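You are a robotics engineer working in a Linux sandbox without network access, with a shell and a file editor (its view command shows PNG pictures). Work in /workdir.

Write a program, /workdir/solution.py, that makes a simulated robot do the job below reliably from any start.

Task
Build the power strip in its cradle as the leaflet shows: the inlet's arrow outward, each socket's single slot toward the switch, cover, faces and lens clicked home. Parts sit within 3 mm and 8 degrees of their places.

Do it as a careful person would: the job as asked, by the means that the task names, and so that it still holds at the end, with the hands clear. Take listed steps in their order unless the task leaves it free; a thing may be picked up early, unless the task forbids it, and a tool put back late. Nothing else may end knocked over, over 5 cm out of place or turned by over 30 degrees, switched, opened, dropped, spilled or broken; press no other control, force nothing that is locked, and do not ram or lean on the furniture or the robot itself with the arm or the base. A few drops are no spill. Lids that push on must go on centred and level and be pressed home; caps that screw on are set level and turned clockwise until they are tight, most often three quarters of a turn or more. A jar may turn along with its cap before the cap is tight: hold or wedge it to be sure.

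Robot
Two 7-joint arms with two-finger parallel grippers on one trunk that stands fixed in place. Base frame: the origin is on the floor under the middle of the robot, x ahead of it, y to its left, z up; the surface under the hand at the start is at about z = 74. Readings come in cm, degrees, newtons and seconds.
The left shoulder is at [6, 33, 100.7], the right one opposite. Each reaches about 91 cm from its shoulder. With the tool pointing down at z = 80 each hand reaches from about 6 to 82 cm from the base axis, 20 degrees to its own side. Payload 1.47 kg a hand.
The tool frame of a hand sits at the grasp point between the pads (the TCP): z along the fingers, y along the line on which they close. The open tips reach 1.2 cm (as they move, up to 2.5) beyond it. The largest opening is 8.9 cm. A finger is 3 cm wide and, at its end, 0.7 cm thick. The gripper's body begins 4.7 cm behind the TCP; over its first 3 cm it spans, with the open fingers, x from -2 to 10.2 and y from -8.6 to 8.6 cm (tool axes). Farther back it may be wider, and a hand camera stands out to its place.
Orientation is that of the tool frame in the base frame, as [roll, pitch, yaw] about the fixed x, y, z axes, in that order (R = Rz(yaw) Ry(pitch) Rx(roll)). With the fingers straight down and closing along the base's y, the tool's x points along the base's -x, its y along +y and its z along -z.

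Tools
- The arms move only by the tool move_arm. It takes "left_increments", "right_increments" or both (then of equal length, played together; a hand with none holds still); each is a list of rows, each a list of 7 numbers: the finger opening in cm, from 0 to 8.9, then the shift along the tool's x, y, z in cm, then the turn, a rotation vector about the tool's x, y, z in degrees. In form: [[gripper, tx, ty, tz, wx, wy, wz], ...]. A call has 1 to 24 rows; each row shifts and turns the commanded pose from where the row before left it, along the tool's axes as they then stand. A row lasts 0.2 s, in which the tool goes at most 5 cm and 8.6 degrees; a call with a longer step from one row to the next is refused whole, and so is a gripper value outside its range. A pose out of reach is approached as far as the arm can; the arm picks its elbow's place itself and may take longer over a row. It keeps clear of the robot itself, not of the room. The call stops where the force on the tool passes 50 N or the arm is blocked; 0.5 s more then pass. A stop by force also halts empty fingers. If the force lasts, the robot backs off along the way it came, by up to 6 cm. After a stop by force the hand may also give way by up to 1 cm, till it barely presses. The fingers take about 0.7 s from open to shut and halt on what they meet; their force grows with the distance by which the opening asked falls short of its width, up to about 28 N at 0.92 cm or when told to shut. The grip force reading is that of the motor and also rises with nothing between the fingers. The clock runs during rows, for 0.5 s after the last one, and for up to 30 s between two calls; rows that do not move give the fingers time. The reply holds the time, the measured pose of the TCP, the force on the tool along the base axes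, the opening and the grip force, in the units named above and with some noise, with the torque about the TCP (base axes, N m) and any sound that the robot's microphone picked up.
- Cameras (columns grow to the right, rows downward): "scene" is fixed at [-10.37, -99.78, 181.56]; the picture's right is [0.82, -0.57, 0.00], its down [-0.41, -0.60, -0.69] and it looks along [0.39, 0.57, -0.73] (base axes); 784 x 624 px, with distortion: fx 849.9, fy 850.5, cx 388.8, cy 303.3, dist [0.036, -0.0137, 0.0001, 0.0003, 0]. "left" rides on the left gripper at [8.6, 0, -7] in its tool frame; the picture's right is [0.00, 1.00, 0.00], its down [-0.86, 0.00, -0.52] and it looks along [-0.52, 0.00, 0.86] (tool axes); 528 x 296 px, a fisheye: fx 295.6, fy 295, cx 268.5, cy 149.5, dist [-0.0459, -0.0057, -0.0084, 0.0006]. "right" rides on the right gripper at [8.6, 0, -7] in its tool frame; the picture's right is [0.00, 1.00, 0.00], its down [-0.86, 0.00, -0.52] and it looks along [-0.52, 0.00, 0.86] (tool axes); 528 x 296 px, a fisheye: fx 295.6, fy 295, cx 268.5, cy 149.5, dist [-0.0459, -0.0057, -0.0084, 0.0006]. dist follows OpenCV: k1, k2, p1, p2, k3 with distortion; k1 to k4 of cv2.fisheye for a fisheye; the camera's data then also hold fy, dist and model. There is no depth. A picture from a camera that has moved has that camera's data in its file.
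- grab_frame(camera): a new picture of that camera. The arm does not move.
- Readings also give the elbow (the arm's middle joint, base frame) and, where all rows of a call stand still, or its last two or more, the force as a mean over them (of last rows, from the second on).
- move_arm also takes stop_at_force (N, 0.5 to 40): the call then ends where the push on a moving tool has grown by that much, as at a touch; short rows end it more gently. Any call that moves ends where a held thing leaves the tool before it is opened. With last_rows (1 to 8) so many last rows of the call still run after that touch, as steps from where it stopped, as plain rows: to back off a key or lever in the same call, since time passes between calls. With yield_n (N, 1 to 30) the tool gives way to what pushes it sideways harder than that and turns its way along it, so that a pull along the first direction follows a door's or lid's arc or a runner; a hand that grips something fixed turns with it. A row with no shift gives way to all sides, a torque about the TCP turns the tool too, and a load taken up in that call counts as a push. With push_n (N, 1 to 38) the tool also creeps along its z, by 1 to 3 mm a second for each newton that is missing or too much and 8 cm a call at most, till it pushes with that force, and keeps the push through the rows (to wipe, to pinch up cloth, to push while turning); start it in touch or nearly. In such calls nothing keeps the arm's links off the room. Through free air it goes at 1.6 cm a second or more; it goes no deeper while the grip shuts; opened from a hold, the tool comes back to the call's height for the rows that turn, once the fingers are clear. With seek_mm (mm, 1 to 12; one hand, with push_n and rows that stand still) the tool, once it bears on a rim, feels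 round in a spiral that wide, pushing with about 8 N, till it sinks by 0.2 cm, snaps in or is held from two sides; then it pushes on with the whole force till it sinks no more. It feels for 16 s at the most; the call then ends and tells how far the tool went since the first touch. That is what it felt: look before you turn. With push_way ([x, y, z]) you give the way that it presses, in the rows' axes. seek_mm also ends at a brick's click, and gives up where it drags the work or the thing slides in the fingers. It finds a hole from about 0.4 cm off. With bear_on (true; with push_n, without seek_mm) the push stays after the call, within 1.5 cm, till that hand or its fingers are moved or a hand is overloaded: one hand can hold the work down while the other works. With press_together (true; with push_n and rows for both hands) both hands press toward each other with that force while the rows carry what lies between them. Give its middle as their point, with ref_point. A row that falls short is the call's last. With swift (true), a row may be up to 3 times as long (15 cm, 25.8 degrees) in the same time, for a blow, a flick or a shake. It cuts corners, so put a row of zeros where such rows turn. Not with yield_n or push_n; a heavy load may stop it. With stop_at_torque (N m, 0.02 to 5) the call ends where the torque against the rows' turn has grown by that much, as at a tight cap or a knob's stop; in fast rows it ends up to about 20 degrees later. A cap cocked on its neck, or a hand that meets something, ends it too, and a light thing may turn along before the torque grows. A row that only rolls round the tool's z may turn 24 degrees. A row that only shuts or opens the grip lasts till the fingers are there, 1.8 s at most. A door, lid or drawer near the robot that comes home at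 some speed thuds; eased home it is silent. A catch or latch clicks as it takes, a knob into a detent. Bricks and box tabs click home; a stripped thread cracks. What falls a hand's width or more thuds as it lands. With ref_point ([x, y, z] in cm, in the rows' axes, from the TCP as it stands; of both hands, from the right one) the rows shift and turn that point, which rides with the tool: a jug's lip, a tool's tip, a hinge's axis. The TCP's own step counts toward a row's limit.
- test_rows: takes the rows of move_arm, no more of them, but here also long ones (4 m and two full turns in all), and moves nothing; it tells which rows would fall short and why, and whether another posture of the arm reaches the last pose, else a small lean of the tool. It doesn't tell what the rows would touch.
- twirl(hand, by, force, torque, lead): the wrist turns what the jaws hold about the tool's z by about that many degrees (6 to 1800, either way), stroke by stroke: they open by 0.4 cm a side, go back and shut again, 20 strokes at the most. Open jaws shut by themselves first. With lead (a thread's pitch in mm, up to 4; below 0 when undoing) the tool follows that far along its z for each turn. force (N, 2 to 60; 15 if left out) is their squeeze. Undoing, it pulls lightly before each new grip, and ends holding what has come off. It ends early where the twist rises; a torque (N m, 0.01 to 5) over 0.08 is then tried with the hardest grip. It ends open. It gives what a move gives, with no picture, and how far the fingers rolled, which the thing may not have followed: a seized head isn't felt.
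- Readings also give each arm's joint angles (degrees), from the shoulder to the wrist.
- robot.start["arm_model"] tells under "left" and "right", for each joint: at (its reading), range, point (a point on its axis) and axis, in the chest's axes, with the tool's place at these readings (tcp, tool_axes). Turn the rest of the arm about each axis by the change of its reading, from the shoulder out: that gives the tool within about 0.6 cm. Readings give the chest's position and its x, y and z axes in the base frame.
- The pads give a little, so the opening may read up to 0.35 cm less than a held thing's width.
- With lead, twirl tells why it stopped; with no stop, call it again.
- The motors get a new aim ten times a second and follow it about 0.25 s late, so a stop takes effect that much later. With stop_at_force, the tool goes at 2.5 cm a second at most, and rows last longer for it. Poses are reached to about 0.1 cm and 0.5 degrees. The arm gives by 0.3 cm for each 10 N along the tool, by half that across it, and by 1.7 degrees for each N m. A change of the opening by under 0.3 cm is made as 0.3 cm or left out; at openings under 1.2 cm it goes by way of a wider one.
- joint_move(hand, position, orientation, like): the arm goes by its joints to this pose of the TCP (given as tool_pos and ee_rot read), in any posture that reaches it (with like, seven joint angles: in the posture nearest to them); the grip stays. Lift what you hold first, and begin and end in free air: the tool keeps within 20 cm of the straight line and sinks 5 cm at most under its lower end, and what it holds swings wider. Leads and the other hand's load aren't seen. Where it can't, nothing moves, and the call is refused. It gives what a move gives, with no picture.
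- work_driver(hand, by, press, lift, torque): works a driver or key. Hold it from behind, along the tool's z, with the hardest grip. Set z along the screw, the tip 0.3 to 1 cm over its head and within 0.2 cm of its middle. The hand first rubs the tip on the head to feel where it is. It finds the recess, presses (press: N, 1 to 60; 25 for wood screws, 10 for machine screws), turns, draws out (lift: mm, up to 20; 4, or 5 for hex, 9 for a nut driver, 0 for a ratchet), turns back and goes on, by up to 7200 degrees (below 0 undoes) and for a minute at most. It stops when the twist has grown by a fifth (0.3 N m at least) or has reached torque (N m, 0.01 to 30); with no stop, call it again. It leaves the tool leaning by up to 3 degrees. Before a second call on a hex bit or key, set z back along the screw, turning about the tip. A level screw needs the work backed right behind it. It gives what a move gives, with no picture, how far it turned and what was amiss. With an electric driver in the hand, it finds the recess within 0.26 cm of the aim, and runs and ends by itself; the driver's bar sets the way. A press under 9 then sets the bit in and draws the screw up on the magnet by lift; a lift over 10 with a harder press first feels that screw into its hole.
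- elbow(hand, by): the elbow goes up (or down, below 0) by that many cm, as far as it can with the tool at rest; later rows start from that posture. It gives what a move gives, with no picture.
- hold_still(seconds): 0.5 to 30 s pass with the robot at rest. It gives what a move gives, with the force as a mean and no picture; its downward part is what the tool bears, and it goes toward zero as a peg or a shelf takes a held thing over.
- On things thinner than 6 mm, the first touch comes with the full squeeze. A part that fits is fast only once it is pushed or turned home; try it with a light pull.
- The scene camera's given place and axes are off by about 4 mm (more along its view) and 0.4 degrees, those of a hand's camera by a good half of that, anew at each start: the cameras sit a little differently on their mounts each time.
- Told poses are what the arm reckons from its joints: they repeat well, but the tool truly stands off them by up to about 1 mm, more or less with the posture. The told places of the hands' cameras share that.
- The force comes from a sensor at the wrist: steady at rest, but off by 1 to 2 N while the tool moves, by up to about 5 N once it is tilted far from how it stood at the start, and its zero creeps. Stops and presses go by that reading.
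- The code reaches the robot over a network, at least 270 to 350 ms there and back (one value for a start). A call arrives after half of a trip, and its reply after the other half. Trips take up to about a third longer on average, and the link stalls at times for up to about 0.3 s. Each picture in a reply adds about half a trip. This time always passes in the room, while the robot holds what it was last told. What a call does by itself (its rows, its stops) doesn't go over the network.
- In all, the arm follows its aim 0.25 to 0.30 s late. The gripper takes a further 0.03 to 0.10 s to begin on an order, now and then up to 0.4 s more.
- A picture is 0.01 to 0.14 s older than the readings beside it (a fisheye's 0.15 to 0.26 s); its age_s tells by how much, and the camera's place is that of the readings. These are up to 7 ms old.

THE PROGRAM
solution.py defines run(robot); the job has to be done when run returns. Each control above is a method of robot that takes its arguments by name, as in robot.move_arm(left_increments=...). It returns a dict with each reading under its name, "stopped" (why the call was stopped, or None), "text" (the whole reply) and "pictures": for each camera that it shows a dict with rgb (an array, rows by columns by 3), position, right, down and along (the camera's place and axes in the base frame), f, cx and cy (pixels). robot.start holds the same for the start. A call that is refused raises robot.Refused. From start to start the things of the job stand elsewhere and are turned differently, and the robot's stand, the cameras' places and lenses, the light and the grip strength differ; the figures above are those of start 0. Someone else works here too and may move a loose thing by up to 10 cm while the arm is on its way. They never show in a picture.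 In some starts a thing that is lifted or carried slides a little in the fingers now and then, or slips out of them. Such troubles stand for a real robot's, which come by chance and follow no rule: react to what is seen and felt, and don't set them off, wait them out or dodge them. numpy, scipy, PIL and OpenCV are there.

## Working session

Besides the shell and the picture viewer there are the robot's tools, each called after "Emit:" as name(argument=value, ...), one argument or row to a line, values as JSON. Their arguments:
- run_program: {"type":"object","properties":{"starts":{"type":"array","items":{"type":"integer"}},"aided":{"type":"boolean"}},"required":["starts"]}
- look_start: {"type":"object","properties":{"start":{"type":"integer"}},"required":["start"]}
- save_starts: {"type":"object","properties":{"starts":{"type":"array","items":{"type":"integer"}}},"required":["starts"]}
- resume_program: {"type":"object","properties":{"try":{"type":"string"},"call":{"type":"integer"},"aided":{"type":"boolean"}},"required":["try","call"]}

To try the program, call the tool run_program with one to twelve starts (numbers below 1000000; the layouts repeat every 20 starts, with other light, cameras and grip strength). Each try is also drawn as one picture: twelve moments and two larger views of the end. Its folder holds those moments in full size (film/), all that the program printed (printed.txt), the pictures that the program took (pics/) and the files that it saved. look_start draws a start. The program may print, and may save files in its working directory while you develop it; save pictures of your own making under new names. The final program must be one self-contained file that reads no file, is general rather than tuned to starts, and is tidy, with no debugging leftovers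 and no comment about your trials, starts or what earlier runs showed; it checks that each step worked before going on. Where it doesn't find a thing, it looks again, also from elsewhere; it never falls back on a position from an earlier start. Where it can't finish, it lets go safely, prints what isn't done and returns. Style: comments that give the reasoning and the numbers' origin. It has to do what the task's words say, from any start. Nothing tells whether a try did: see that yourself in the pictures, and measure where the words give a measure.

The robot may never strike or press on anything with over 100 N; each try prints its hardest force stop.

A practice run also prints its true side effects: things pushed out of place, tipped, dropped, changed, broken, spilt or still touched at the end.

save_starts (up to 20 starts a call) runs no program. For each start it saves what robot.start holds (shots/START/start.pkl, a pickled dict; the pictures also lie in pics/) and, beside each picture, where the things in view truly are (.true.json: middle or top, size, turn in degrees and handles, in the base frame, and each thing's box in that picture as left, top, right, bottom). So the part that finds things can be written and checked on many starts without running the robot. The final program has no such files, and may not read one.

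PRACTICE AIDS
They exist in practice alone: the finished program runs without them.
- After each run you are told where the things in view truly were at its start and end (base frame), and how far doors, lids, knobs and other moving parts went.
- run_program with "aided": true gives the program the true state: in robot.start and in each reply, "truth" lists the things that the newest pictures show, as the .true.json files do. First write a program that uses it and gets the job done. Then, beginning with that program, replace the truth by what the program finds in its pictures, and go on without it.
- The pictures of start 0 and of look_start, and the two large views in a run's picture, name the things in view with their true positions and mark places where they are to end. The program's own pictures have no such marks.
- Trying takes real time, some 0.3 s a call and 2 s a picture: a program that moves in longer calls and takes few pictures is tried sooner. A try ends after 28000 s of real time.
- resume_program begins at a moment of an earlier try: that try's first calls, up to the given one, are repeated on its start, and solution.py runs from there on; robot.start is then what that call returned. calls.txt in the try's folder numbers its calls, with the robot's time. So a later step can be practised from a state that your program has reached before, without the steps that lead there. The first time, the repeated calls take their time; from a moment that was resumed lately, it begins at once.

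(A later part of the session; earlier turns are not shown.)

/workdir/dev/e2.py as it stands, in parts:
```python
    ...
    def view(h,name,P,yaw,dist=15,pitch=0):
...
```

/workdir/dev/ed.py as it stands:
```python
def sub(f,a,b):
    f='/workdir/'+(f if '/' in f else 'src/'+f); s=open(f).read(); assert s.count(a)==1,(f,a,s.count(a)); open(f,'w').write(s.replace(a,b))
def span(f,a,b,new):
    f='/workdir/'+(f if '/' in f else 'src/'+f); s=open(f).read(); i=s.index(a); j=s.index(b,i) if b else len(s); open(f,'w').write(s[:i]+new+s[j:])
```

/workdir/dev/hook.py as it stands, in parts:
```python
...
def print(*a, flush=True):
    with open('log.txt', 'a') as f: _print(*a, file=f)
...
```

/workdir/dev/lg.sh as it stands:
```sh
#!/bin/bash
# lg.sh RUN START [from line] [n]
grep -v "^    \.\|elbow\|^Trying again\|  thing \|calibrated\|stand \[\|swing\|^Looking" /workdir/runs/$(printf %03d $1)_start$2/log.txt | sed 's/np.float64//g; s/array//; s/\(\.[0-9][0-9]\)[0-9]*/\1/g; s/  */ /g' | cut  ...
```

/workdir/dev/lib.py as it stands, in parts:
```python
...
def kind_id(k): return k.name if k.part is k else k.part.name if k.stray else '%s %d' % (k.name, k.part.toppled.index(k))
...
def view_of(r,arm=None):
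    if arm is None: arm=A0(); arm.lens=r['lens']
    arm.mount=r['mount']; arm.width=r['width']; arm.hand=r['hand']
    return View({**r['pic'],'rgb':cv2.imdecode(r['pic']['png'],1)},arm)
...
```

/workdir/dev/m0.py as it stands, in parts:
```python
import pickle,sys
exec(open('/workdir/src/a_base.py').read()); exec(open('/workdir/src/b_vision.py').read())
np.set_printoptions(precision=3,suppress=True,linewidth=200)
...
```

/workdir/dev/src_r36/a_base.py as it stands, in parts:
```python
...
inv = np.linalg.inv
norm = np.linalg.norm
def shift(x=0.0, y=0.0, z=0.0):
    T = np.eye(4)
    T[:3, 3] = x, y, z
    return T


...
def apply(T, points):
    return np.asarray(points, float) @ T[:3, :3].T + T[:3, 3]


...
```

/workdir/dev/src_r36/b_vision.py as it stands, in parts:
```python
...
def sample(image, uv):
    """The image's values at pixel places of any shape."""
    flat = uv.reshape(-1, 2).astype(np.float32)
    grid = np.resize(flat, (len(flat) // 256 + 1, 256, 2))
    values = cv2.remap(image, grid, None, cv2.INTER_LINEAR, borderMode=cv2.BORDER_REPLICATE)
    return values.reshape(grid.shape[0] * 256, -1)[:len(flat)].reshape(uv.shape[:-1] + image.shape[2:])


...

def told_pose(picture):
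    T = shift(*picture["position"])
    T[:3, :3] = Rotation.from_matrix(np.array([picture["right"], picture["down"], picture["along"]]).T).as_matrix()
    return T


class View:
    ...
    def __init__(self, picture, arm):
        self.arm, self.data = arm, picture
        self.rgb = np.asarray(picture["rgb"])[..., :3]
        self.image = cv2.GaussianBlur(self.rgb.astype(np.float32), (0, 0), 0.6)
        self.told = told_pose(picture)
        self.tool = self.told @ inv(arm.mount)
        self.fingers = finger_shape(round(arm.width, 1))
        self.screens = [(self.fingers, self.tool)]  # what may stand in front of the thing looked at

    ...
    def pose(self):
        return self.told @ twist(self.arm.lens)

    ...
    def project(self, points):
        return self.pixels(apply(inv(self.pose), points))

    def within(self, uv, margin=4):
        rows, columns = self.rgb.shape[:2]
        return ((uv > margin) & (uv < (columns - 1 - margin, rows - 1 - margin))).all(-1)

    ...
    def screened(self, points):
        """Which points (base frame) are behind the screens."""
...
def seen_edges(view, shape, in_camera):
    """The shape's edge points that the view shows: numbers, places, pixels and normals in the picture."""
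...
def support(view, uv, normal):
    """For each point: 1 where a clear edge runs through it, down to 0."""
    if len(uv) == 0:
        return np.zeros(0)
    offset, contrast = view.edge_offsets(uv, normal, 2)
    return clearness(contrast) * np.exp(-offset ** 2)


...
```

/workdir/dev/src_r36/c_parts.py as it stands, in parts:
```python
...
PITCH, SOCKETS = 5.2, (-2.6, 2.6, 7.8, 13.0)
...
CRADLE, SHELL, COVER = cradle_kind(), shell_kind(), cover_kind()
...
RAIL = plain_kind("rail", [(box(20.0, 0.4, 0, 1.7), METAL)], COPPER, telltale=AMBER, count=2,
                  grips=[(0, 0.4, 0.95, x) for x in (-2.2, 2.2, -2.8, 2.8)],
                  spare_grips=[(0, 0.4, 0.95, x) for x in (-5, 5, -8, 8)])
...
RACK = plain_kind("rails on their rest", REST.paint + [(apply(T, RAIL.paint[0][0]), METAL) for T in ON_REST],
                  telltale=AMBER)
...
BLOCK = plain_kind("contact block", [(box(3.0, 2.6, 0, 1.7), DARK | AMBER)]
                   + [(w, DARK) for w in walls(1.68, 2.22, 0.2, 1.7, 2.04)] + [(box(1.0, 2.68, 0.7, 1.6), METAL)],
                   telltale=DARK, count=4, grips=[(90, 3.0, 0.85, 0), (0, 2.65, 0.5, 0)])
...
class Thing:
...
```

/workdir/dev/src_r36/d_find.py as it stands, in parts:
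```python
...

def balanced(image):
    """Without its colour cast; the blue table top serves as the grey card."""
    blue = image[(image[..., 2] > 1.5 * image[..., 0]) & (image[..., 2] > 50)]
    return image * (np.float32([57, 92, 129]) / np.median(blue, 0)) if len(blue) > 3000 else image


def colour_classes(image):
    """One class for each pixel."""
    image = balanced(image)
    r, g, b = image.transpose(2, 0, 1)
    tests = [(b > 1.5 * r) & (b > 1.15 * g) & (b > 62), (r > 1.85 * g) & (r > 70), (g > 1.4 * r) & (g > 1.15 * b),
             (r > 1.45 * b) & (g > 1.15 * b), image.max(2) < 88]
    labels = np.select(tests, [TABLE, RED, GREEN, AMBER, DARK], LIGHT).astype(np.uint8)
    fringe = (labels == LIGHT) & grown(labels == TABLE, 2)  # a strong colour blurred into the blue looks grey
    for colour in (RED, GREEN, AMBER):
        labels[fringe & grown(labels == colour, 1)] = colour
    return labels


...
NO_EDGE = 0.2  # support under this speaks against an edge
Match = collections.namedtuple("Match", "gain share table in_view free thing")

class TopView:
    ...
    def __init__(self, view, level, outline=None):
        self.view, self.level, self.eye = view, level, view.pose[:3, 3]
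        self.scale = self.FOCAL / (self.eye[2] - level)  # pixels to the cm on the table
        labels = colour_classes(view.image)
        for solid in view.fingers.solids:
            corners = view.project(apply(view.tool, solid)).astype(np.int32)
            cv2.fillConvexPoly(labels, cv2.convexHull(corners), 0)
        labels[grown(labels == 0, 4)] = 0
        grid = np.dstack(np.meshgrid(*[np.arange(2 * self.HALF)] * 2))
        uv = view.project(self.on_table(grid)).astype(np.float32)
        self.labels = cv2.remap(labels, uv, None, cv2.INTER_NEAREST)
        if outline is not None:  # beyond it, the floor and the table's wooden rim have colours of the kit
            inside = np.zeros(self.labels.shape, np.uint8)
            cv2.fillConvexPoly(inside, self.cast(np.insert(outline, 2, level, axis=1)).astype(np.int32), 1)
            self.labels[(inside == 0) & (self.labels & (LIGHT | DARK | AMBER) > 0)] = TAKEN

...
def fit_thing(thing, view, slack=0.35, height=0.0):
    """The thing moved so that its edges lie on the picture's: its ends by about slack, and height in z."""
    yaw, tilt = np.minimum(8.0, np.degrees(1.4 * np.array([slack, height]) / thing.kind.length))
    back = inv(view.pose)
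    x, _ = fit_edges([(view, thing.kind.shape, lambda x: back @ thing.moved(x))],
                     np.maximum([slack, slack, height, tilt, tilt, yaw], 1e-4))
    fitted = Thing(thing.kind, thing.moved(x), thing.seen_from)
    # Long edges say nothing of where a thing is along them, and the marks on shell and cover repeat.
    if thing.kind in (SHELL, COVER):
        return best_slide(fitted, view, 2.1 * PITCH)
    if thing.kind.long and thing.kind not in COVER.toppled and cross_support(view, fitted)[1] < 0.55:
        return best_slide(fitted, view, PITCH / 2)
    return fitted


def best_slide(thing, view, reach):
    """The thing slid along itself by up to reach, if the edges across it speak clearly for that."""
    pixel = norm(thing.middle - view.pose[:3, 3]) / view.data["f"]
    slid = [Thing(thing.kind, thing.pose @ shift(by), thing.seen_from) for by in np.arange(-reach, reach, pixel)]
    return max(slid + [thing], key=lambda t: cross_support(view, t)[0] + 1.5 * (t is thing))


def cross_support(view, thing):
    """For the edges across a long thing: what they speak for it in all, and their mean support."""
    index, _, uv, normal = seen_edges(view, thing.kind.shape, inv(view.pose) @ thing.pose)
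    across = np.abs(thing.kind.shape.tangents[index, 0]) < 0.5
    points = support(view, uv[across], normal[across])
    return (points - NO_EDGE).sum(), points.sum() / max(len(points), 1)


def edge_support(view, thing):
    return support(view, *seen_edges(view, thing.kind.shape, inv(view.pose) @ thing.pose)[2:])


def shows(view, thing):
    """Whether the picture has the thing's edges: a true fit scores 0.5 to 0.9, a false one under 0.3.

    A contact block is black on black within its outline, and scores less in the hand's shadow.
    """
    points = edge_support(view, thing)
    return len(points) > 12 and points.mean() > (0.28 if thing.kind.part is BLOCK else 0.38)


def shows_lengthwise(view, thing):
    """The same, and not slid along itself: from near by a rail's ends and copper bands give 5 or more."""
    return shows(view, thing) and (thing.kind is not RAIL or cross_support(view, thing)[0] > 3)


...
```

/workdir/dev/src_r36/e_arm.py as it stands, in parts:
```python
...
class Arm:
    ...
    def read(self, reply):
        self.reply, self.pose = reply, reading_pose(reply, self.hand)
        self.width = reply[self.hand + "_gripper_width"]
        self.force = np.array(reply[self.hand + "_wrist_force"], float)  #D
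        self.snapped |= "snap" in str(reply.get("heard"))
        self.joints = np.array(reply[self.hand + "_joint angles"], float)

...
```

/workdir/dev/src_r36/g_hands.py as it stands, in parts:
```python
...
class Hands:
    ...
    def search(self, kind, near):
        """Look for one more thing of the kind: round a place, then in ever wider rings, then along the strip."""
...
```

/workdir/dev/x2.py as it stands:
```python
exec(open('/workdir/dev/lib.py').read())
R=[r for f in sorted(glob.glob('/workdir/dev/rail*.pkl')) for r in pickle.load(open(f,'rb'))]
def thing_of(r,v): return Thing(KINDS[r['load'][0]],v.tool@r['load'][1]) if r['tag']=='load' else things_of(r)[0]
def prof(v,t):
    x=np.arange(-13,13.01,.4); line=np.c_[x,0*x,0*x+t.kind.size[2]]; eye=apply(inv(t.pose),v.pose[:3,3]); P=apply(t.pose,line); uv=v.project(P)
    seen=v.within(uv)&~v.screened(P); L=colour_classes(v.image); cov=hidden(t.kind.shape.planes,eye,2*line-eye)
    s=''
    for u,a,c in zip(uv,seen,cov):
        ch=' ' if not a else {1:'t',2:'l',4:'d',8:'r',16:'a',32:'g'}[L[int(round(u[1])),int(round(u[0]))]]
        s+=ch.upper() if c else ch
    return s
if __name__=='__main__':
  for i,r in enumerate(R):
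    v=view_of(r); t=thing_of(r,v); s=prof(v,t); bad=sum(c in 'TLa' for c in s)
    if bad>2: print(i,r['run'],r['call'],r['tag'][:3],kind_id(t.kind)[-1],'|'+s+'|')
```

```bash
cd /workdir && python3 - <<'E'
exec(open('/workdir/dev/ed.py').read())
sub('d_find.py','''    if thing.kind.long and thing.kind not in COVER.toppled and cross_support(view, fitted)[1] < 0.55:
        return best_slide(fitted, view, PITCH / 2)
    return fitted
''','''    if thing.kind in (CRADLE, RACK) and cross_support(view, fitted)[1] < 0.55:
        return best_slide(fitted, view, PITCH / 2)
    if thing.kind.part is RAIL:
        fitted.pose = fitted.pose @ shift(brass(view, fitted)[1])
    return fitted


def brass(view, rail):
    """How much of the rail's top is yellow (-1 to 1), and how far along itself it should slide to be more so.

    Its edges would not tell: an end may pass for a copper band, and a wall of the shell for the whole rail.
    """
    top = apply(rail.pose, [[(x / 10, y, rail.kind.size[2]) for x in range(-160, 161)] for y in (0, -0.4, 0.4)])
    uv = view.project(top)
    red, _, blue = sample(balanced(view.image), uv).transpose(2, 0, 1)
    seen = view.within(uv[0]) & ~view.screened(top[0])
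    yellow = np.clip(10 * (red / (blue + 1) - 1.1), -1, 1).max(0) * seen  # white gives 1.0, a gleam on brass 1.2
    slides, sums = np.arange(-60, 61) / 10, np.convolve(yellow, np.ones(201), "valid")
    best = np.argmax(sums - 3 * np.abs(slides) + 4 * (slides == 0))  # the edges are surer of the last 0.5 cm
    return sums[60] / max(seen[60:-60].sum(), 1), slides[best] * (sums[best] > 0.6 * seen[best:best + 201].sum())
''')
sub('d_find.py','''    points = edge_support(view, thing)
    return len(points) > 12 and points.mean() > (0.28 if thing.kind.part is BLOCK else 0.38)


def shows_lengthwise(view, thing):
    """The same, and not slid along itself: from near by a rail's ends and copper bands give 5 or more."""
    return shows(view, thing) and (thing.kind is not RAIL or cross_support(view, thing)[0] > 3)
''','''    points = edge_support(view, thing)
    return (len(points) > 12 and points.mean() > (0.28 if thing.kind.part is BLOCK else 0.38)
            and (thing.kind.part is not RAIL or brass(view, thing)[0] > 0))
''')
E
cat > dev/x4.py <<'E'
__name__='x'; exec(open('/workdir/dev/x2.py').read())
n=0
for i,r in enumerate(R):
    v=view_of(r); t=thing_of(r,v); m,by=brass(v,t)
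    T=[np.array(u['centre']) for u in r['truth'] or [] if 'rail' in u['name'] and 'rest' not in u['name']]
    e=min((apply(inv(t.pose),c)-t.kind.middle for c in T),key=norm) if T else np.full(3,np.nan)
    good=norm(e[1:])<.6
    if (good and (abs(e[0])>.4 or by or m<.6)) or (not good and m>-.2): print('%3d'%i,r['run'],r['call'],r['tag'][:3],kind_id(t.kind)[-1],'m %.2f by %.1f'%(m,by),'true',e.round(1), '' if abs(by-e[0])<.4 else '<<<')
    else: n+=1
print(n)
E
python3 dev/x4.py | head -90
```

```text
 66 (32, 6) 89 aft l m 0.41 by 5.1 true [ 5.4 -0.   1. ] 
 77 (36, 10) 369 aft l m -0.00 by 0.0 true [1.3 1.1 0.2] <<<
 82 (36, 10) 425 bot l m 0.49 by 4.2 true [ 0.1 -0.  -0.1] <<<
 90 (36, 10) 485 bot l m 0.35 by 4.5 true [-0.4 -0.2 -0. ] <<<
 93 (36, 10) 530 bot l m 0.49 by 4.4 true [-0. -0. -0.] <<<
101 (36, 11) 187 clo 1 m 1.00 by 3.4 true [-25.3  24.1   0.3] <<<
102 (36, 11) 189 bot 1 m 0.67 by -3.3 true [-25.3  24.1   0.3] <<<
109 (36, 11) 251 aft l m -0.01 by 0.0 true [ 0.5 -4.1 -0.3] <<<
114 (36, 11) 293 bot l m 0.47 by 4.4 true [ 0.  -0.1 -0. ] <<<
119 (36, 12) 132 aft l m 0.40 by 5.9 true [-0.5  0.3  0.9] <<<
135 (36, 13) 155 aft l m -0.04 by 0.0 true [ 0.7 -0.1 -0.1] <<<
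140 (36, 13) 231 bot l m 0.51 by 5.1 true [ 0.8  0.  -0. ] <<<
141 (36, 13) 240 loa l m 0.85 by 0.6 true [ 0.9 -0.   0. ] 
142 (36, 13) 244 loa l m 0.84 by 0.7 true [0.9 0.  0.2] 
143 (36, 13) 248 loa l m 0.85 by 0.7 true [0.9 0.  0.2] 
144 (36, 13) 252 loa l m 0.85 by 0.7 true [0.9 0.  0.1] 
145 (36, 13) 256 loa l m 0.86 by 0.7 true [0.8 0.1 0.1] 
146 (36, 13) 260 loa l m 0.87 by 0.6 true [0.9 0.1 0.2] 
147 (36, 13) 266 aft l m 0.91 by 2.8 true [ 3.   0.1 -0.2] 
148 (36, 13) 299 clo l m 0.98 by 2.1 true [ 2.2 -0.4  0.1] 
149 (36, 13) 302 bot l m 0.73 by 2.1 true [ 2.5 -0.5  0.1] <<<
150 (36, 13) 309 loa l m 0.51 by 2.1 true [2.6 0.  0.2] <<<
151 (36, 13) 315 aft l m 0.78 by 2.6 true [3.  0.1 0. ] 
159 (36, 13) 406 bot l m 0.54 by 4.3 true [ 0.   0.1 -0. ] <<<
167 (36, 14) 169 bot l m 0.51 by 4.4 true [-0.1 -0.  -0. ] <<<
177 (36, 14) 239 bot l m 0.49 by 4.5 true [-0.  -0.1  0. ] <<<
196 (36, 15) 312 bot l m 0.33 by 4.4 true [ 0.1 -0.1 -0. ] <<<
201 (36, 16) 135 aft l m -0.14 by 0.0 true [0.5 1.  0.3] <<<
211 (36, 16) 235 aft l m -0.06 by -0.0 true [ 3.1 -1.4  0.6] <<<
216 (36, 16) 353 clo l m 1.00 by 1.4 true [1.5 0.  0. ] 
217 (36, 16) 380 clo l m 0.99 by 2.5 true [ 2.8 -0.   0. ] 
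220 (36, 16) 449 clo l m 0.81 by 1.6 true [1.4 0.  0. ] 
221 (36, 16) 474 clo l m 0.80 by 1.7 true [1.6 0.  0. ] 
222 (36, 16) 498 clo l m 0.81 by 1.6 true [1.4 0.  0. ] 
223 (36, 16) 520 clo l m 0.81 by 1.7 true [1.4 0.  0. ] 
225 (36, 16) 570 clo l m 0.80 by 1.7 true [ 1.5 -0.1  0. ] 
228 (36, 16) 645 clo l m 0.83 by -1.4 true [-1.3  0.1  0. ] 
229 (36, 16) 670 clo l m 0.79 by -1.8 true [-1.7  0.   0. ] 
230 (36, 16) 695 clo l m 0.81 by -1.6 true [-1.5  0.   0. ] 
231 (36, 16) 720 clo l m 0.81 by -1.6 true [-1.5  0.   0. ] 
232 (36, 16) 746 clo l m 0.83 by 1.7 true [ 1.6 -0.   0. ] 
241 (36, 16) 965 clo l m 0.96 by 1.3 true [ 1.7 -0.   0. ] 
242 (36, 16) 989 clo l m 0.91 by 1.3 true [ 1.6 -0.   0. ] 
249 (36, 17) 373 bot l m 0.51 by 4.7 true [-0.  -0.  -0.1] <<<
256 (36, 17) 407 aft l m 0.56 by 4.4 true [-1.9 -3.7 -0.1] <<<
269 (36, 18) 177 aft l m -0.09 by 0.0 true [3.9 0.5 0.4] <<<
270 (36, 18) 328 clo 0 m 0.93 by 0.0 true [ 3.4 -0.   0.1] <<<
271 (36, 18) 330 bot 0 m 0.73 by -2.7 true [2.5 0.  0.1] <<<
272 (36, 18) 369 clo 0 m 1.00 by 2.2 true [ 0.  0. -0.] <<<
276 (36, 18) 395 bot l m 0.42 by 4.2 true [ 0.1 -0.2 -0.1] <<<
279 (36, 18) 437 bot l m 0.53 by 4.4 true [ 0.   0.  -0.1] <<<
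305 (36, 8) 306 clo 0 m 1.00 by 1.2 true [-0.   0.1  0.1] <<<
319 (36, 9) 188 bot l m 0.13 by 0.0 true [-0.   0.  -0.1] 
331 (36, 9) 314 bot l m 0.14 by 0.0 true [ 0.  0. -0.] 
280
```

```bash
cd /workdir && python3 - <<'E'
exec(open('/workdir/dev/ed.py').read())
span('d_find.py','''    # Long edges say nothing of where''','''def edge_support''','''    # Long edges say nothing of where a thing is along them, and the marks on shell, cover and rail repeat.
    if thing.kind in (SHELL, COVER):
        return best_slide(fitted, view, 2.1 * PITCH)
    if thing.kind.part is RAIL:
        return best_slide(fitted, view, 1.1 * PITCH)
    if thing.kind in (CRADLE, RACK) and cross_support(view, fitted)[1] < 0.55:
        return best_slide(fitted, view, PITCH / 2)
    return fitted


def best_slide(thing, view, reach):
    """The thing slid along itself by up to reach, if the picture speaks clearly for that.

    By its edges alone, the end of a rail would pass for one of its copper bands.
    """
    def merit(t):
        return cross_support(view, t)[0] + (0.4 * yellowness(view, t).sum() if t.kind.part is RAIL else 0)

    pixel = norm(thing.middle - view.pose[:3, 3]) / view.data["f"]
    slid = [Thing(thing.kind, thing.pose @ shift(by), thing.seen_from) for by in np.arange(-reach, reach, pixel)]
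    return max(slid + [thing], key=lambda t: merit(t) + 1.5 * (t is thing))


def cross_support(view, thing):
    """For the edges across a long thing: what they speak for it in all, and their mean support."""
    index, _, uv, normal = seen_edges(view, thing.kind.shape, inv(view.pose) @ thing.pose)
    across = np.abs(thing.kind.shape.tangents[index, 0]) < 0.5
    points = support(view, uv[across], normal[across])
    return (points - NO_EDGE).sum(), points.sum() / max(len(points), 1)


def yellowness(view, rail):
    """For the points in view along a rail's top: 1 where it is yellow there, 0 where it is dark, else -1."""
    top = apply(rail.pose, [[(x / 4, y, rail.kind.size[2]) for x in range(-40, 41)] for y in (0, -0.4, 0.4)])
    uv = view.project(top)
    red, _, blue = sample(view.balanced, uv).transpose(2, 0, 1)
    yellow = np.clip(10 * (red / (blue + 1) - 1.1), -1, 1) * (red + blue > 110)  # white has 1.0, gleaming brass 1.2
    return yellow.max(0)[view.within(uv[0]) & ~view.screened(top[0])]


''')
sub('d_find.py','brass(view, thing)[0] > 0))','yellowness(view, thing).sum() > 8))')
span('d_find.py','def balanced(image):','def colour_classes','')
sub('d_find.py','''def colour_classes(image):
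    """One class for each pixel."""
    image = balanced(image)
''','''def colour_classes(image):
    """One class for each pixel."""
''')
s=open('src/d_find.py').read().replace('colour_classes(view.image)','colour_classes(view.balanced)').replace('balanced(view.image)','view.balanced'); open('src/d_find.py','w').write(s)
sub('b_vision.py','''def told_pose(picture):''','''def balanced(image):
    """Without its colour cast; the blue table top serves as the grey card."""
    blue = image[(image[..., 2] > 1.5 * image[..., 0]) & (image[..., 2] > 50)]
    return image * (np.float32([57, 92, 129]) / np.median(blue, 0)) if len(blue) > 3000 else image


def told_pose(picture):''')
sub('b_vision.py','''        self.told = told_pose(picture)
''','''        self.balanced = balanced(self.image)
        self.told = told_pose(picture)
''')
s=open('src/i_job.py').read().replace('shows_lengthwise','shows'); open('src/i_job.py','w').write(s)
E
grep -n "balanced\|colour_classes" src/*.py | cut -c1-140
cat > dev/x4.py <<'E'
__name__='x'; exec(open('/workdir/dev/x2.py').read())
n=0; t0=time.time()
for i,r in enumerate(R):
    v=view_of(r); t=thing_of(r,v); s=best_slide(t,v,1.1*PITCH); by=(inv(t.pose)@s.pose)[0,3]; y=yellowness(v,s)
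    T=[np.array(u['centre']) for u in r['truth'] or [] if 'rail' in u['name'] and 'rest' not in u['name']]
    e=min((apply(inv(t.pose),c)-t.kind.middle for c in T),key=norm) if T else np.full(3,np.nan)
    good=norm(e[1:])<.6
    if (good and (abs(e[0]-by)>.25 or not shows(v,s) or y.sum()<18)) or (not good and shows(v,s)): print('%3d'%i,r['run'],r['call'],r['tag'][:3],kind_id(t.kind)[-1],'y %.0f/%d by %.2f'%(y.sum(),len(y),by),'true',e.round(1), shows(v,s))
    else: n+=1
print(n,time.time()-t0)
E
python3 dev/x4.py | head -70
```

```text
src/b_vision.py:115:def balanced(image):
src/b_vision.py:134:        self.balanced = balanced(self.image)
src/d_find.py:7:def colour_classes(image):
src/d_find.py:38:        labels = colour_classes(view.balanced)
src/d_find.py:223:    red, _, blue = sample(view.balanced, uv).transpose(2, 0, 1)
src/d_find.py:267:    mask = colour_classes(view.balanced) & (part.paint[0][1] | part.telltale) > 0
src/d_find.py:269:        red, _, blue = view.balanced.transpose(2, 0, 1)
src/d_find.py:343:    coloured, known = grown(colour_classes(view.balanced) & part.telltale, 2), np.zeros(slope.shape, bool)
 39 (32, 4) 100 bot l y 37/61 by -5.21 true [ 0.   0.  -0.1] True
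 58 (32, 5) 157 loa l y 28/45 by -0.00 true [ 0.1  0.1 -0. ] False
 66 (32, 6) 89 aft l y 43/43 by 5.16 true [ 5.4 -0.   1. ] True
 82 (36, 10) 425 bot l y 30/36 by 5.16 true [ 0.1 -0.  -0.1] True
 83 (36, 10) 434 loa l y 18/41 by -5.14 true [ 0.1 -0.  -0.1] False
 90 (36, 10) 485 bot l y 33/35 by 5.22 true [-0.4 -0.2 -0. ] False
 93 (36, 10) 530 bot l y 31/36 by 5.21 true [-0. -0. -0.] True
 94 (36, 10) 537 loa l y 22/41 by 0.09 true [ 0. -0. -0.] False
 95 (36, 10) 541 loa l y 22/43 by -5.24 true [ 0.  -0.   0.1] True
101 (36, 11) 187 clo 1 y 80/81 by 3.84 true [-25.3  24.1   0.3] True
102 (36, 11) 189 bot 1 y 61/73 by -3.26 true [-25.3  24.1   0.3] True
105 (36, 11) 234 loa l y 15/39 by 0.00 true [ 0.1  0.  -0. ] False
135 (36, 13) 155 aft l y 21/68 by 3.95 true [ 0.7 -0.1 -0.1] False
140 (36, 13) 231 bot l y 38/57 by 0.00 true [ 0.8  0.  -0. ] True
141 (36, 13) 240 loa l y 5/24 by 2.70 true [ 0.9 -0.   0. ] False
142 (36, 13) 244 loa l y 6/24 by 2.80 true [0.9 0.  0.2] False
143 (36, 13) 248 loa l y 5/25 by 2.84 true [0.9 0.  0.2] False
144 (36, 13) 252 loa l y 13/33 by 0.99 true [0.9 0.  0.1] True
145 (36, 13) 256 loa l y 15/36 by 1.00 true [0.8 0.1 0.1] True
146 (36, 13) 260 loa l y 16/38 by 0.80 true [0.9 0.1 0.2] True
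147 (36, 13) 266 aft l y 69/73 by 0.00 true [ 3.   0.1 -0.2] True
148 (36, 13) 299 clo l y 71/73 by 0.00 true [ 2.2 -0.4  0.1] True
149 (36, 13) 302 bot l y 44/44 by 3.57 true [ 2.5 -0.5  0.1] True
150 (36, 13) 309 loa l y 5/24 by 2.61 true [2.6 0.  0.2] False
151 (36, 13) 315 aft l y 63/63 by 4.72 true [3.  0.1 0. ] True
159 (36, 13) 406 bot l y 35/36 by 5.18 true [ 0.   0.1 -0. ] True
160 (36, 13) 413 loa l y 15/34 by 0.05 true [ 0.1  0.  -0. ] True
167 (36, 14) 169 bot l y 33/34 by 5.22 true [-0.1 -0.  -0. ] True
168 (36, 14) 176 loa l y 21/46 by -5.29 true [-0.2  0.1 -0.1] False
169 (36, 14) 180 loa l y 18/44 by -5.25 true [-0.  0. -0.] True
170 (36, 14) 184 loa l y 19/44 by -5.25 true [-0.1 -0.   0.1] True
177 (36, 14) 239 bot l y 33/34 by 5.22 true [-0.  -0.1  0. ] True
178 (36, 14) 247 loa l y 21/46 by -0.00 true [-0.   0.  -0.1] False
181 (36, 15) 168 bot l y 57/57 by -5.19 true [ 0.   0.  -0.1] True
185 (36, 15) 212 loa l y 16/32 by 0.00 true [ 0. -0.  0.] True
196 (36, 15) 312 bot l y 24/34 by 5.18 true [ 0.1 -0.1 -0. ] True
211 (36, 16) 235 aft l y 20/81 by -0.00 true [ 3.1 -1.4  0.6] True
216 (36, 16) 353 clo l y 74/74 by 0.00 true [1.5 0.  0. ] True
217 (36, 16) 380 clo l y 80/80 by 2.52 true [ 2.8 -0.   0. ] True
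220 (36, 16) 449 clo l y 56/70 by 0.00 true [1.4 0.  0. ] True
221 (36, 16) 474 clo l y 55/69 by 0.00 true [1.6 0.  0. ] True
222 (36, 16) 498 clo l y 56/70 by 0.00 true [1.4 0.  0. ] True
223 (36, 16) 520 clo l y 55/69 by -0.00 true [1.4 0.  0. ] True
225 (36, 16) 570 clo l y 54/68 by 0.00 true [ 1.5 -0.1  0. ] True
228 (36, 16) 645 clo l y 56/68 by -0.00 true [-1.3  0.1  0. ] True
229 (36, 16) 670 clo l y 55/69 by -0.00 true [-1.7  0.   0. ] True
230 (36, 16) 695 clo l y 54/68 by 0.00 true [-1.5  0.   0. ] True
231 (36, 16) 720 clo l y 54/68 by -0.00 true [-1.5  0.   0. ] True
232 (36, 16) 746 clo l y 74/74 by 3.10 true [ 1.6 -0.   0. ] True
241 (36, 16) 965 clo l y 72/76 by 0.00 true [ 1.7 -0.   0. ] True
242 (36, 16) 989 clo l y 71/78 by 0.00 true [ 1.6 -0.   0. ] True
249 (36, 17) 373 bot l y 33/35 by 5.20 true [-0.  -0.  -0.1] True
250 (36, 17) 380 loa l y 20/44 by 0.00 true [ 0.   0.  -0.1] False
251 (36, 17) 384 loa l y 19/44 by -5.23 true [-0.  -0.   0.1] True
256 (36, 17) 407 aft l y 68/76 by 3.52 true [-1.9 -3.7 -0.1] True
259 (36, 17) 448 loa l y 21/41 by -0.00 true [0. 0. 0.] False
265 (36, 18) 159 loa l y 20/42 by -0.03 true [-0.1 -0.  -0. ] False
271 (36, 18) 330 bot 0 y 25/35 by 0.00 true [2.5 0.  0.1] True
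276 (36, 18) 395 bot l y 31/56 by -0.00 true [ 0.1 -0.2 -0.1] False
279 (36, 18) 437 bot l y 33/35 by 5.22 true [ 0.   0.  -0.1] True
286 (36, 8) 184 bot l y 50/50 by 0.00 true [-0.  -0.3  0. ] False
288 (36, 8) 191 bot l y 50/50 by 0.00 true [-0.  -0.3  0. ] False
290 (36, 8) 198 bot l y 51/51 by 0.00 true [-0.  -0.3  0. ] False
292 (36, 8) 205 bot l y 50/50 by 0.00 true [-0.  -0.3  0. ] False
294 (36, 8) 212 bot l y 47/47 by 0.00 true [ 0.  -0.3  0. ] False
296 (36, 8) 219 bot l y 46/46 by 0.00 true [-0.  -0.4  0. ] False
319 (36, 9) 188 bot l y 10/38 by 5.19 true [-0.   0.  -0.1] True
331 (36, 9) 314 bot l y 12/37 by 5.26 true [ 0.  0. -0.] True
332 (36, 9) 321 loa l y 17/42 by -0.03 true [-0.  -0.1 -0. ] True
265 89.08957290649414
```

```bash
cd /workdir && python3 - <<'E'
exec(open('/workdir/dev/ed.py').read())
span('d_find.py','''    # Long edges say nothing of where''','''def cross_support''','''    # Long edges say nothing of where a thing is along them, and the marks on shell, cover and rail repeat.
    if thing.kind in (SHELL, COVER):
        return best_slide(fitted, view, 2.1 * PITCH)
    if thing.kind in (CRADLE, RACK) and cross_support(view, fitted)[1] < 0.55:
        return best_slide(fitted, view, PITCH / 2)
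    if thing.kind.part is RAIL:
        fitted.pose = fitted.pose @ shift(brass(view, fitted).slide)
    return fitted


def best_slide(thing, view, reach):
    """The thing slid along itself by up to reach, if the edges across it speak clearly for that."""
    pixel = norm(thing.middle - view.pose[:3, 3]) / view.data["f"]
    slid = [Thing(thing.kind, thing.pose @ shift(by), thing.seen_from) for by in np.arange(-reach, reach, pixel)]
    return max(slid + [thing], key=lambda t: cross_support(view, t)[0] + 1.5 * (t is thing))


''')
span('d_find.py','def yellowness','def edge_support','''def brass(view, rail):
    """How yellow a rail's top is in the picture (-1 to 1), and the slide along it that would make it yellower.

    By edges alone, its end may pass for one of its copper bands, and a wall of the shell for the whole rail.
    """
    top = apply(rail.pose, [[(mm / 10, y, rail.kind.size[2]) for mm in range(-160, 161)] for y in (0, -0.4, 0.4)])
    uv = view.project(top)
    red, _, blue = sample(view.balanced, uv).transpose(2, 0, 1)
    seen = view.within(uv[0]) & ~view.screened(top[0]) & (red[0] + blue[0] > 110)  # what is dark tells nothing
    yellow = np.clip((red - blue).max(0) / 25 - 1, -1, 1) * seen  # 90 grey levels on brass, about 40 where it gleams
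    slides, sums = np.arange(-60, 61) / 10, np.convolve(yellow, np.ones(201), "valid")
    shares = sums / np.convolve(seen, np.ones(201), "valid").clip(1)
    best = np.argmax(sums - 2 * np.abs(slides) + 3 * (slides == 0))  # the edges are surer of the last 0.4 cm
    return Brass(shares[60], slides[best] * (shares[best] > 0.7))


''')
sub('d_find.py','yellowness(view, thing).sum() > 8))','brass(view, thing).share > 0))')
sub('d_find.py','''Match = collections''','''Brass = collections.namedtuple("Brass", "share slide")
Match = collections''')
E
cat > dev/x4.py <<'E'
__name__='x'; exec(open('/workdir/dev/x2.py').read())
n=0; t0=time.time(); E=[]
for i,r in enumerate(R):
    v=view_of(r); t=thing_of(r,v); m,by=brass(v,t); s=Thing(t.kind,t.pose@shift(by)); m=brass(v,s).share
    T=[np.array(u['centre']) for u in r['truth'] or [] if 'rail' in u['name'] and 'rest' not in u['name']]
    e=min((apply(inv(t.pose),c)-t.kind.middle for c in T),key=norm) if T else np.full(3,np.nan)
    good=norm(e[1:])<.6
    if good and by: E.append(round((by-e[0])*np.sign(by),2))
    if (good and (abs(e[0]-by)>.25 or m<.45)) or (not good and m>0): print('%3d'%i,r['run'],r['call'],r['tag'][:3],kind_id(t.kind)[-1],'m %.2f by %.2f'%(m,by),'true',e.round(1), shows(v,s))
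    else: n+=1
print(n,time.time()-t0,np.array(E))
E
python3 dev/x4.py | head -70
```

```text
 66 (32, 6) 89 aft l m 0.98 by 5.10 true [ 5.4 -0.   1. ] True
 90 (36, 10) 485 bot l m 0.96 by 4.70 true [-0.4 -0.2 -0. ] False
101 (36, 11) 187 clo 1 m 0.95 by 3.40 true [-25.3  24.1   0.3] True
102 (36, 11) 189 bot 1 m 0.73 by -3.50 true [-25.3  24.1   0.3] True
119 (36, 12) 132 aft l m 0.25 by 0.00 true [-0.5  0.3  0.9] True
135 (36, 13) 155 aft l m -0.06 by 0.00 true [ 0.7 -0.1 -0.1] False
140 (36, 13) 231 bot l m 0.97 by 0.00 true [ 0.8  0.  -0. ] True
149 (36, 13) 302 bot l m 0.96 by 2.00 true [ 2.5 -0.5  0.1] True
150 (36, 13) 309 loa l m 0.94 by 2.10 true [2.6 0.  0.2] True
151 (36, 13) 315 aft l m 0.99 by 2.60 true [3.  0.1 0. ] True
155 (36, 13) 356 clo l m 0.99 by 0.50 true [ 0.1  0.  -0. ] True
217 (36, 16) 380 clo l m 0.99 by 2.40 true [ 2.8 -0.   0. ] True
220 (36, 16) 449 clo l m 1.00 by 1.70 true [1.4 0.  0. ] True
222 (36, 16) 498 clo l m 1.00 by 1.70 true [1.4 0.  0. ] True
223 (36, 16) 520 clo l m 1.00 by 1.70 true [1.4 0.  0. ] True
241 (36, 16) 965 clo l m 0.96 by 1.30 true [ 1.7 -0.   0. ] True
242 (36, 16) 989 clo l m 0.96 by 1.30 true [ 1.6 -0.   0. ] True
256 (36, 17) 407 aft l m 1.00 by 4.50 true [-1.9 -3.7 -0.1] True
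270 (36, 18) 328 clo 0 m 0.89 by 0.00 true [ 3.4 -0.   0.1] True
272 (36, 18) 369 clo 0 m 0.99 by 2.10 true [ 0.  0. -0.] True
276 (36, 18) 395 bot l m 0.83 by 5.50 true [ 0.1 -0.2 -0.1] False
305 (36, 8) 306 clo 0 m 1.00 by 1.20 true [-0.   0.1  0.1] True
319 (36, 9) 188 bot l m 0.26 by 0.00 true [-0.   0.  -0.1] True
331 (36, 9) 314 bot l m 0.28 by 0.00 true [ 0.  0. -0.] True
310 3.716093063354492 [ 5.08 -0.18 -0.22 -0.19 -0.2  -0.1  -0.15 -0.15  0.06 -0.52 -0.53 -0.38  0.4  -0.21 -0.44  0.29  0.09  0.29  0.31  0.21  0.07  0.13  0.16  0.15  0.1  -0.36 -0.32 -0.17  2.09  5.37  1.21]
```

```bash
cd /workdir && python3 - <<'E'
import glob,re
for d in sorted(glob.glob('runs/0[23]*/log.txt')):
    L=[l for l in open(d) if not l.startswith('    .')]
    for i,l in enumerate(L):
        if 'seated rail' in l:
            nxt=[x.strip() for x in L[i+1:i+6]]
            a=[x for x in nxt if ' after ' in x]; p=[x for x in nxt if 'press_top' in x]
            if p or (a and float(a[0].split()[-2])>.25): print(d[5:16],re.sub(' +',' ',L[i-1].split(']')[1]),re.sub(' +',' ',a[0]),p)
E
cat runs/0[23]*/log.txt | grep -c "seated rail"; cat runs/0[23]*/log.txt | grep -B1 "seated rail" | grep pressed | sed 's/^[^]]*\] pressed rail \[//; s/\].*//' | awk '{printf "%.2f\n",$3}' | sort -n | awk '{a[NR]=$1} END{for(i=0;i<=10;i++) printf "%s ", a[int(1+i*(NR-1)/10)]; print a[NR-3],a[NR-2],a[NR-1]}'
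```

```text
025_start19  pressed rail [-0.08 -0.06 0.42 [114] after [ 0.17 0.02 0.32 0. -0.16 0.08] 0.39 0.76 ['[117] press_top 0.23 False']
026_start1/  pressed rail [0. 0. 0.07 [122] after [ 0. 0.07 0.17 0.23 -0.55 -0.01] 0.27 0.88 []
032_start5/  pressed rail [ 0.01 0.07 -0.24 [174] after [-0.27 -0.09 -0.29 0.01 -0.02 0.2 ] 0.42 0.9 ['[177] press_top -1.61 False']
036_start13  pressed rail [ 0.01 -0.1 0.19 [266] after [-1.97 -0.02 0.65 -0. -0.07 -0.08] 2.08 0.79 ['[269] press_top 0.27 False']
036_start13  pressed rail [ 0.1 -0.07 0.04 [315] after [-0.19 -0.01 0.4 -0.02 -0.98 -0.33] 0.62 0.73 ['[318] press_top 0.22 False']
128
-0.24 0.01 0.02 0.03 0.04 0.04 0.05 0.05 0.07 0.17 0.42 0.26 0.32 0.40
```

```bash
cd /workdir && dev/lg.sh 36 16 1 400 | sed -n 12,62p | cut -c1-125
```

```text
[79] TROUBLE the shell slipped out of the fingers over its seat
[82] strip [-0.01 0.01 0.13] 0.69
[82] after [-0.02 -0.58 -0.14 -0.2 0.76 -0.17] 0.73 0.19
[82] TROUBLE the shell is not home 
[101] stray (([ 45.37, -24.14, 75.45]), (10.40), (3814.77), [(0.79)])
[101] PLAN shell insert right [ 45.37 -24.14 75.45] yaw 89.94 lean -0.0 5.6 7.94 [ 51.81 -18.38 74.76]
[104] close shell [ 45.36 -24.14 75.45] -89.93 0.83
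[106] bottom [ 0.01 -0.03 -0. ] -0.04 0.77
[107] held 5.59 [ 0.06 -0.12 -0.08 -0.1 0. -0.26]
[112] load [ 0.03 0. 0.02 -0.03 -0.05 -0.06 0.01] 0.75 [ 0.01 0. 0.04 -0.04 -0.02 -0.06 0. ] 0.75 across 0.04
[112] strip [0.03 0.01 0.09] 0.9
[113] touch shell [0.02 0.02 0.46] [ 0.25 0.03 -0.07] [-0.5 -1. 0.2]
[115] load [-0.01 -0. 0.01 -0.04 -0.07 -0. 0.01] 0.74 [-0.01 -0. 0.02 -0.04 -0.08 0. 0. ] 0.74 across 0.0
[115] strip [0.02 0.02 0.07] 0.88
[116] touch shell [ 0.03 -0.09 0.28] [ 0.72 -0.03 -0.05] [-1.1 -1.1 1.3]
[118] load [ 0. -0. 0.01 -0.05 -0.21 -0.02 0. ] 0.75 [-0. -0. 0.01 -0.05 -0.24 -0.01 0. ] 0.75 across 0.01
[118] strip [0.03 0.01 0.08] 0.87
[119] touch shell [-0.01 -0.01 0.03] [ 0.02 -0.07 -0.04] [ 0. -0.2 -0.5]
[119] seated shell right [ 0.11 0.01 -0.03 0.07 -0.02 0.04] [0.1 0. ] -179.99
[123] strip [0.02 0.06 0.1 ] 0.93
[123] after [ 0.09 0.04 0.04 -0.01 0.39 -0.02] 0.18 0.81
[123] STATE step 1 time 353.7
[123] PLAN rail insert right [ 52.91 -45.96 75.26] yaw 175.7 lean -0.0 0.4 2.2 [ 49.96 -23.42 75.06]
[127] close rail [ 52.92 -46.02 75.26] 175.74 0.92
[129] bottom [-0.02 -0. 0. ] 0.02 0.87
[130] held 0.39 [-0.02 -0.05 0.01 -0.1 -0. -0.06]
[132] DROPPED rail 1 [ 50.02 -23.41 81.03]
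[132] TROUBLE the rail slipped out of the fingers over its seat
[135] strip [-0.02 -0.02 0.02] 0.66
[135] after [ 2.2 -0.34 0.13 -0.02 -0.31 0.07] 2.23 0.35
[135] TROUBLE the rail is not home 
[156] stray (([ 50.61, -26.04, 76.28]), (67.77), (902.47), [(0.78)])
[156] PLAN toppled rail set down right [ 50.61 -26.04 76.28] yaw 75.5 lean -0.0 1.73 3.53 [40. 0. 74.01]
[160] close toppled rail [ 50.64 -26.02 76.28] 75.55 0.61
[162] bottom [-0.01 -0.08 -0. ] -0.01 0.66
[164] held 1.72 [ 0.02 -0. -0.2 0.11 0.11 -0.03]
[168] set down toppled rail -0.08 [-0.6 -0.2 1.1]
[193] stray (([40.12, 0.2 , 74.21]), (88.04), (816.13), [(0.75)])
[193] PLAN toppled rail hand over left [40.12 0.2 74.21] yaw -104.58 lean -0.0 1.7 3.5 [52. 5.36 90.01]
[198] close toppled rail [40.07 0.23 74.21] 75.35 0.83
[201] bottom [-0.04 -0.06 -0. ] 0.03 0.65
[203] held 1.72 [-0.02 -0.02 -0.13 0.3 -0.2 -0.18]
[211] bottom [-0.09 -0.08 0. ] -0.04 0.91
[212] held 0.39 [ 0.1 -0.09 0.06 0.1 0. -0.06]
[218] load [ 0.01 -0.01 0. -0. -0.02 -0.01 0. ] 0.83 [ 0.01 -0.01 0. -0. -0.07 -0.01 -0. ] 0.83 across 0.01
[218] strip [-0.02 -0.04 0.05] 0.78
[219] touch rail [-0.02 -0.02 0.05] [-0.02 -0.3 0.05] [ 0. -0.2 0.8]
[220] pressed rail [0.01 0.02 0.05] [ 0.08 -0.3 0.15] [-0.4 -0.3 1.2]
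[220] seated rail right [-0. -0.01 -0.05 -0.3 0.08 -0.15] [0. 0.] 0.04
[224] strip [-0.03 -0.03 0.01] 0.76
[224] after [-0. 0. -0.03 -0. -0.11 0.12] 0.05 0.84
```

```bash
cd /workdir && dev/lg.sh 36 16 1 400 | sed -n 63,84p | cut -c1-125; python3 - <<'E'
import glob,re,collections
D=collections.defaultdict(list)
for d in sorted(glob.glob('/workdir/runs/0[23]*/log.txt')):
    for l in open(d):
        if ' PLAN ' in l and ' lean ' in l:
            name=re.search(r'PLAN (.*?) (insert|set down|hand over|tip) ',l); w=float(l.split(' lean ')[1].split()[1])
        elif '] held ' in l and name: D[name.group(1)+' '+name.group(2)].append(round(float(l.split()[2])-w,2)); name=None
for k,v in sorted(D.items()): v=sorted(v); print(k,len(v),v[:3],v[len(v)//2],v[-5:])
E
```

```text
[224] STATE step 2 time 625.5
[224] PLAN rail insert right [ 52.59 -49.75 75.26] yaw 175.72 lean -0.0 0.4 2.2 [ 53.76 -23.42 75.06]
[227] close rail [ 52.64 -49.78 75.26] 175.84 0.86
[229] bottom [ 0.02 -0.03 -0. ] -0.05 0.89
[230] held 0.39 [-0.07 0.04 0.05 -0.1 -0.2 0.21]
[232] DROPPED rail 1 [ 53.72 -23.38 81.04]
[232] TROUBLE the rail slipped out of the fingers over its seat
[235] strip [-0.04 -0.04 -0.04] 0.67
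[235] after [-0.01 0.69 -0.36 -0.11 0.83 0.34] 0.91 0.6
[235] TROUBLE the rail is not home 
[257] stray (([ 53.01, -26.52, 76.05]), (85.50), (824.50), [(0.79)])
[257] PLAN toppled rail hand over left [ 53.01 -26.52 76.05] yaw -93.27 lean -0.0 1.7 3.5 [44. 1.36 90.01]
[263] close toppled rail [ 52.95 -26.5 76.05] 86.39 0.76
[265] bottom [-0.02 -0.08 0. ] -0.2 0.68
[267] held 1.87 [-0.06 -0.3 -0.34 0.7 0.04 -0.29]
[277] TROUBLE the fingers met something beside the rail 
[280] TROUBLE the toppled rail slipped out of the fingers 
[303] stray (([40.09, 4.2 , 74.63]), (2.50), (759.61), [(0.70)])
[303] PLAN rail insert right [40.09 4.19 74.86] yaw -90.47 lean -0.0 0.4 2.2 [ 53.76 -23.42 75.06]
[305] close rail [40.02 4.14 74.86] -90.15 0.82
[326] stray (([40.07, 4.15, 74.73]), (0.86), (892.57), [(0.77)])
[326] PLAN rail insert right [40.07 4.15 74.86] yaw 89.6 lean -0.0 0.4 2.2 [ 53.76 -23.42 75.06]
contact block insert 355 [-0.01, -0.01, -0.01] 0.0 [0.04, 0.04, 0.04, 0.04, 0.05]
contact block set down 19 [-0.07, -0.05, -0.05] 0.01 [0.01, 0.01, 0.01, 0.01, 0.04]
cover insert 93 [-0.01, -0.01, -0.01] 0.0 [0.02, 0.02, 0.02, 0.04, 0.04]
cover set down 4 [-0.01, -0.01, 0.0] 0.0 [-0.01, -0.01, 0.0, 0.02]
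inlet insert 111 [-0.01, -0.01, -0.01] 0.0 [0.01, 0.01, 0.01, 0.01, 0.01]
inlet set down 1 [0.0] 0.0 [0.0]
lens insert 66 [-0.03, -0.03, -0.03] -0.02 [0.0, 0.0, 0.01, 0.23, 0.23]
lens set down 1 [-0.01] -0.01 [-0.01]
rail insert 205 [-0.16, -0.02, -0.02] 0.0 [0.01, 0.02, 0.02, 0.02, 0.02]
resistor insert 103 [-0.12, -0.01, -0.01] 0.0 [0.01, 0.01, 0.01, 0.01, 0.01]
resistor set down 8 [-1.6, -0.91, -0.79] -0.01 [-0.76, -0.01, -0.01, 0.01, 0.01]
shell insert 122 [-0.01, -0.01, -0.01] 0.0 [0.02, 0.02, 0.03, 0.03, 0.04]
shutter insert 368 [-0.13, -0.02, -0.02] 0.0 [0.02, 0.04, 0.04, 0.05, 0.08]
shutter set down 3 [0.01, 0.01, 0.01] 0.01 [0.01, 0.01, 0.01]
socket face insert 248 [-0.01, -0.01, -0.01] 0.0 [0.02, 0.03, 0.05, 0.05, 0.08]
socket face set down 8 [-4.13, -1.25, -0.03] 0.0 [-0.01, 0.0, 0.0, 0.0, 0.0]
switch insert 108 [-0.02, -0.02, -0.02] 0.0 [0.01, 0.01, 0.01, 0.01, 0.04]
toppled contact block set down 10 [-1.18, -0.39, -0.35] -0.11 [-0.11, -0.09, -0.02, -0.01, -0.01]
toppled contact block tip 17 [-0.09, -0.09, -0.09] -0.01 [0.01, 0.01, 0.01, 0.01, 0.01]
toppled cover hand over 6 [-0.06, -0.06, -0.02] 0.0 [-0.06, -0.02, 0.0, 0.0, 0.08]
toppled cover tip 4 [0.0, 0.0, 0.0] 0.0 [0.0, 0.0, 0.0, 0.0]
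toppled inlet set down 11 [-1.51, -0.58, -0.05] -0.02 [-0.01, -0.01, -0.01, -0.01, 0.14]
toppled inlet tip 11 [-0.01, -0.01, -0.01] 0.0 [0.0, 0.0, 0.0, 0.0, 0.0]
toppled lens set down 4 [-0.04, -0.03, -0.03] -0.03 [-0.04, -0.03, -0.03, 0.11]
toppled lens tip 14 [-0.12, -0.08, -0.08] -0.04 [-0.03, -0.03, -0.03, -0.03, -0.03]
toppled rail hand over 22 [-0.02, -0.02, -0.01] 0.02 [0.03, 0.03, 0.03, 0.03, 0.17]
toppled rail set down 13 [-0.52, -0.4, -0.37] -0.01 [0.02, 0.03, 0.03, 0.03, 0.03]
toppled resistor set down 11 [-1.04, -0.38, -0.01] -0.01 [0.0, 0.0, 0.01, 0.16, 0.18]
toppled shutter set down 9 [-0.6, -0.13, -0.07] -0.04 [-0.04, -0.03, -0.01, 0.04, 0.06]
toppled shutter tip 40 [-0.03, -0.03, -0.02] -0.01 [0.0, 0.0, 0.0, 0.0, 0.01]
toppled socket face set down 13 [-0.05, -0.03, -0.03] -0.01 [-0.01, 0.0, 0.0, 0.0, 0.0]
toppled socket face tip 13 [-0.03, -0.03, -0.02] 0.0 [0.0, 0.0, 0.0, 0.01, 0.01]
toppled switch set down 11 [-0.93, -0.82, -0.26] -0.05 [-0.04, 0.0, 0.0, 0.0, 0.04]
toppled switch tip 17 [-0.01, -0.01, -0.01] 0.0 [0.0, 0.0, 0.0, 0.01, 0.02]
```

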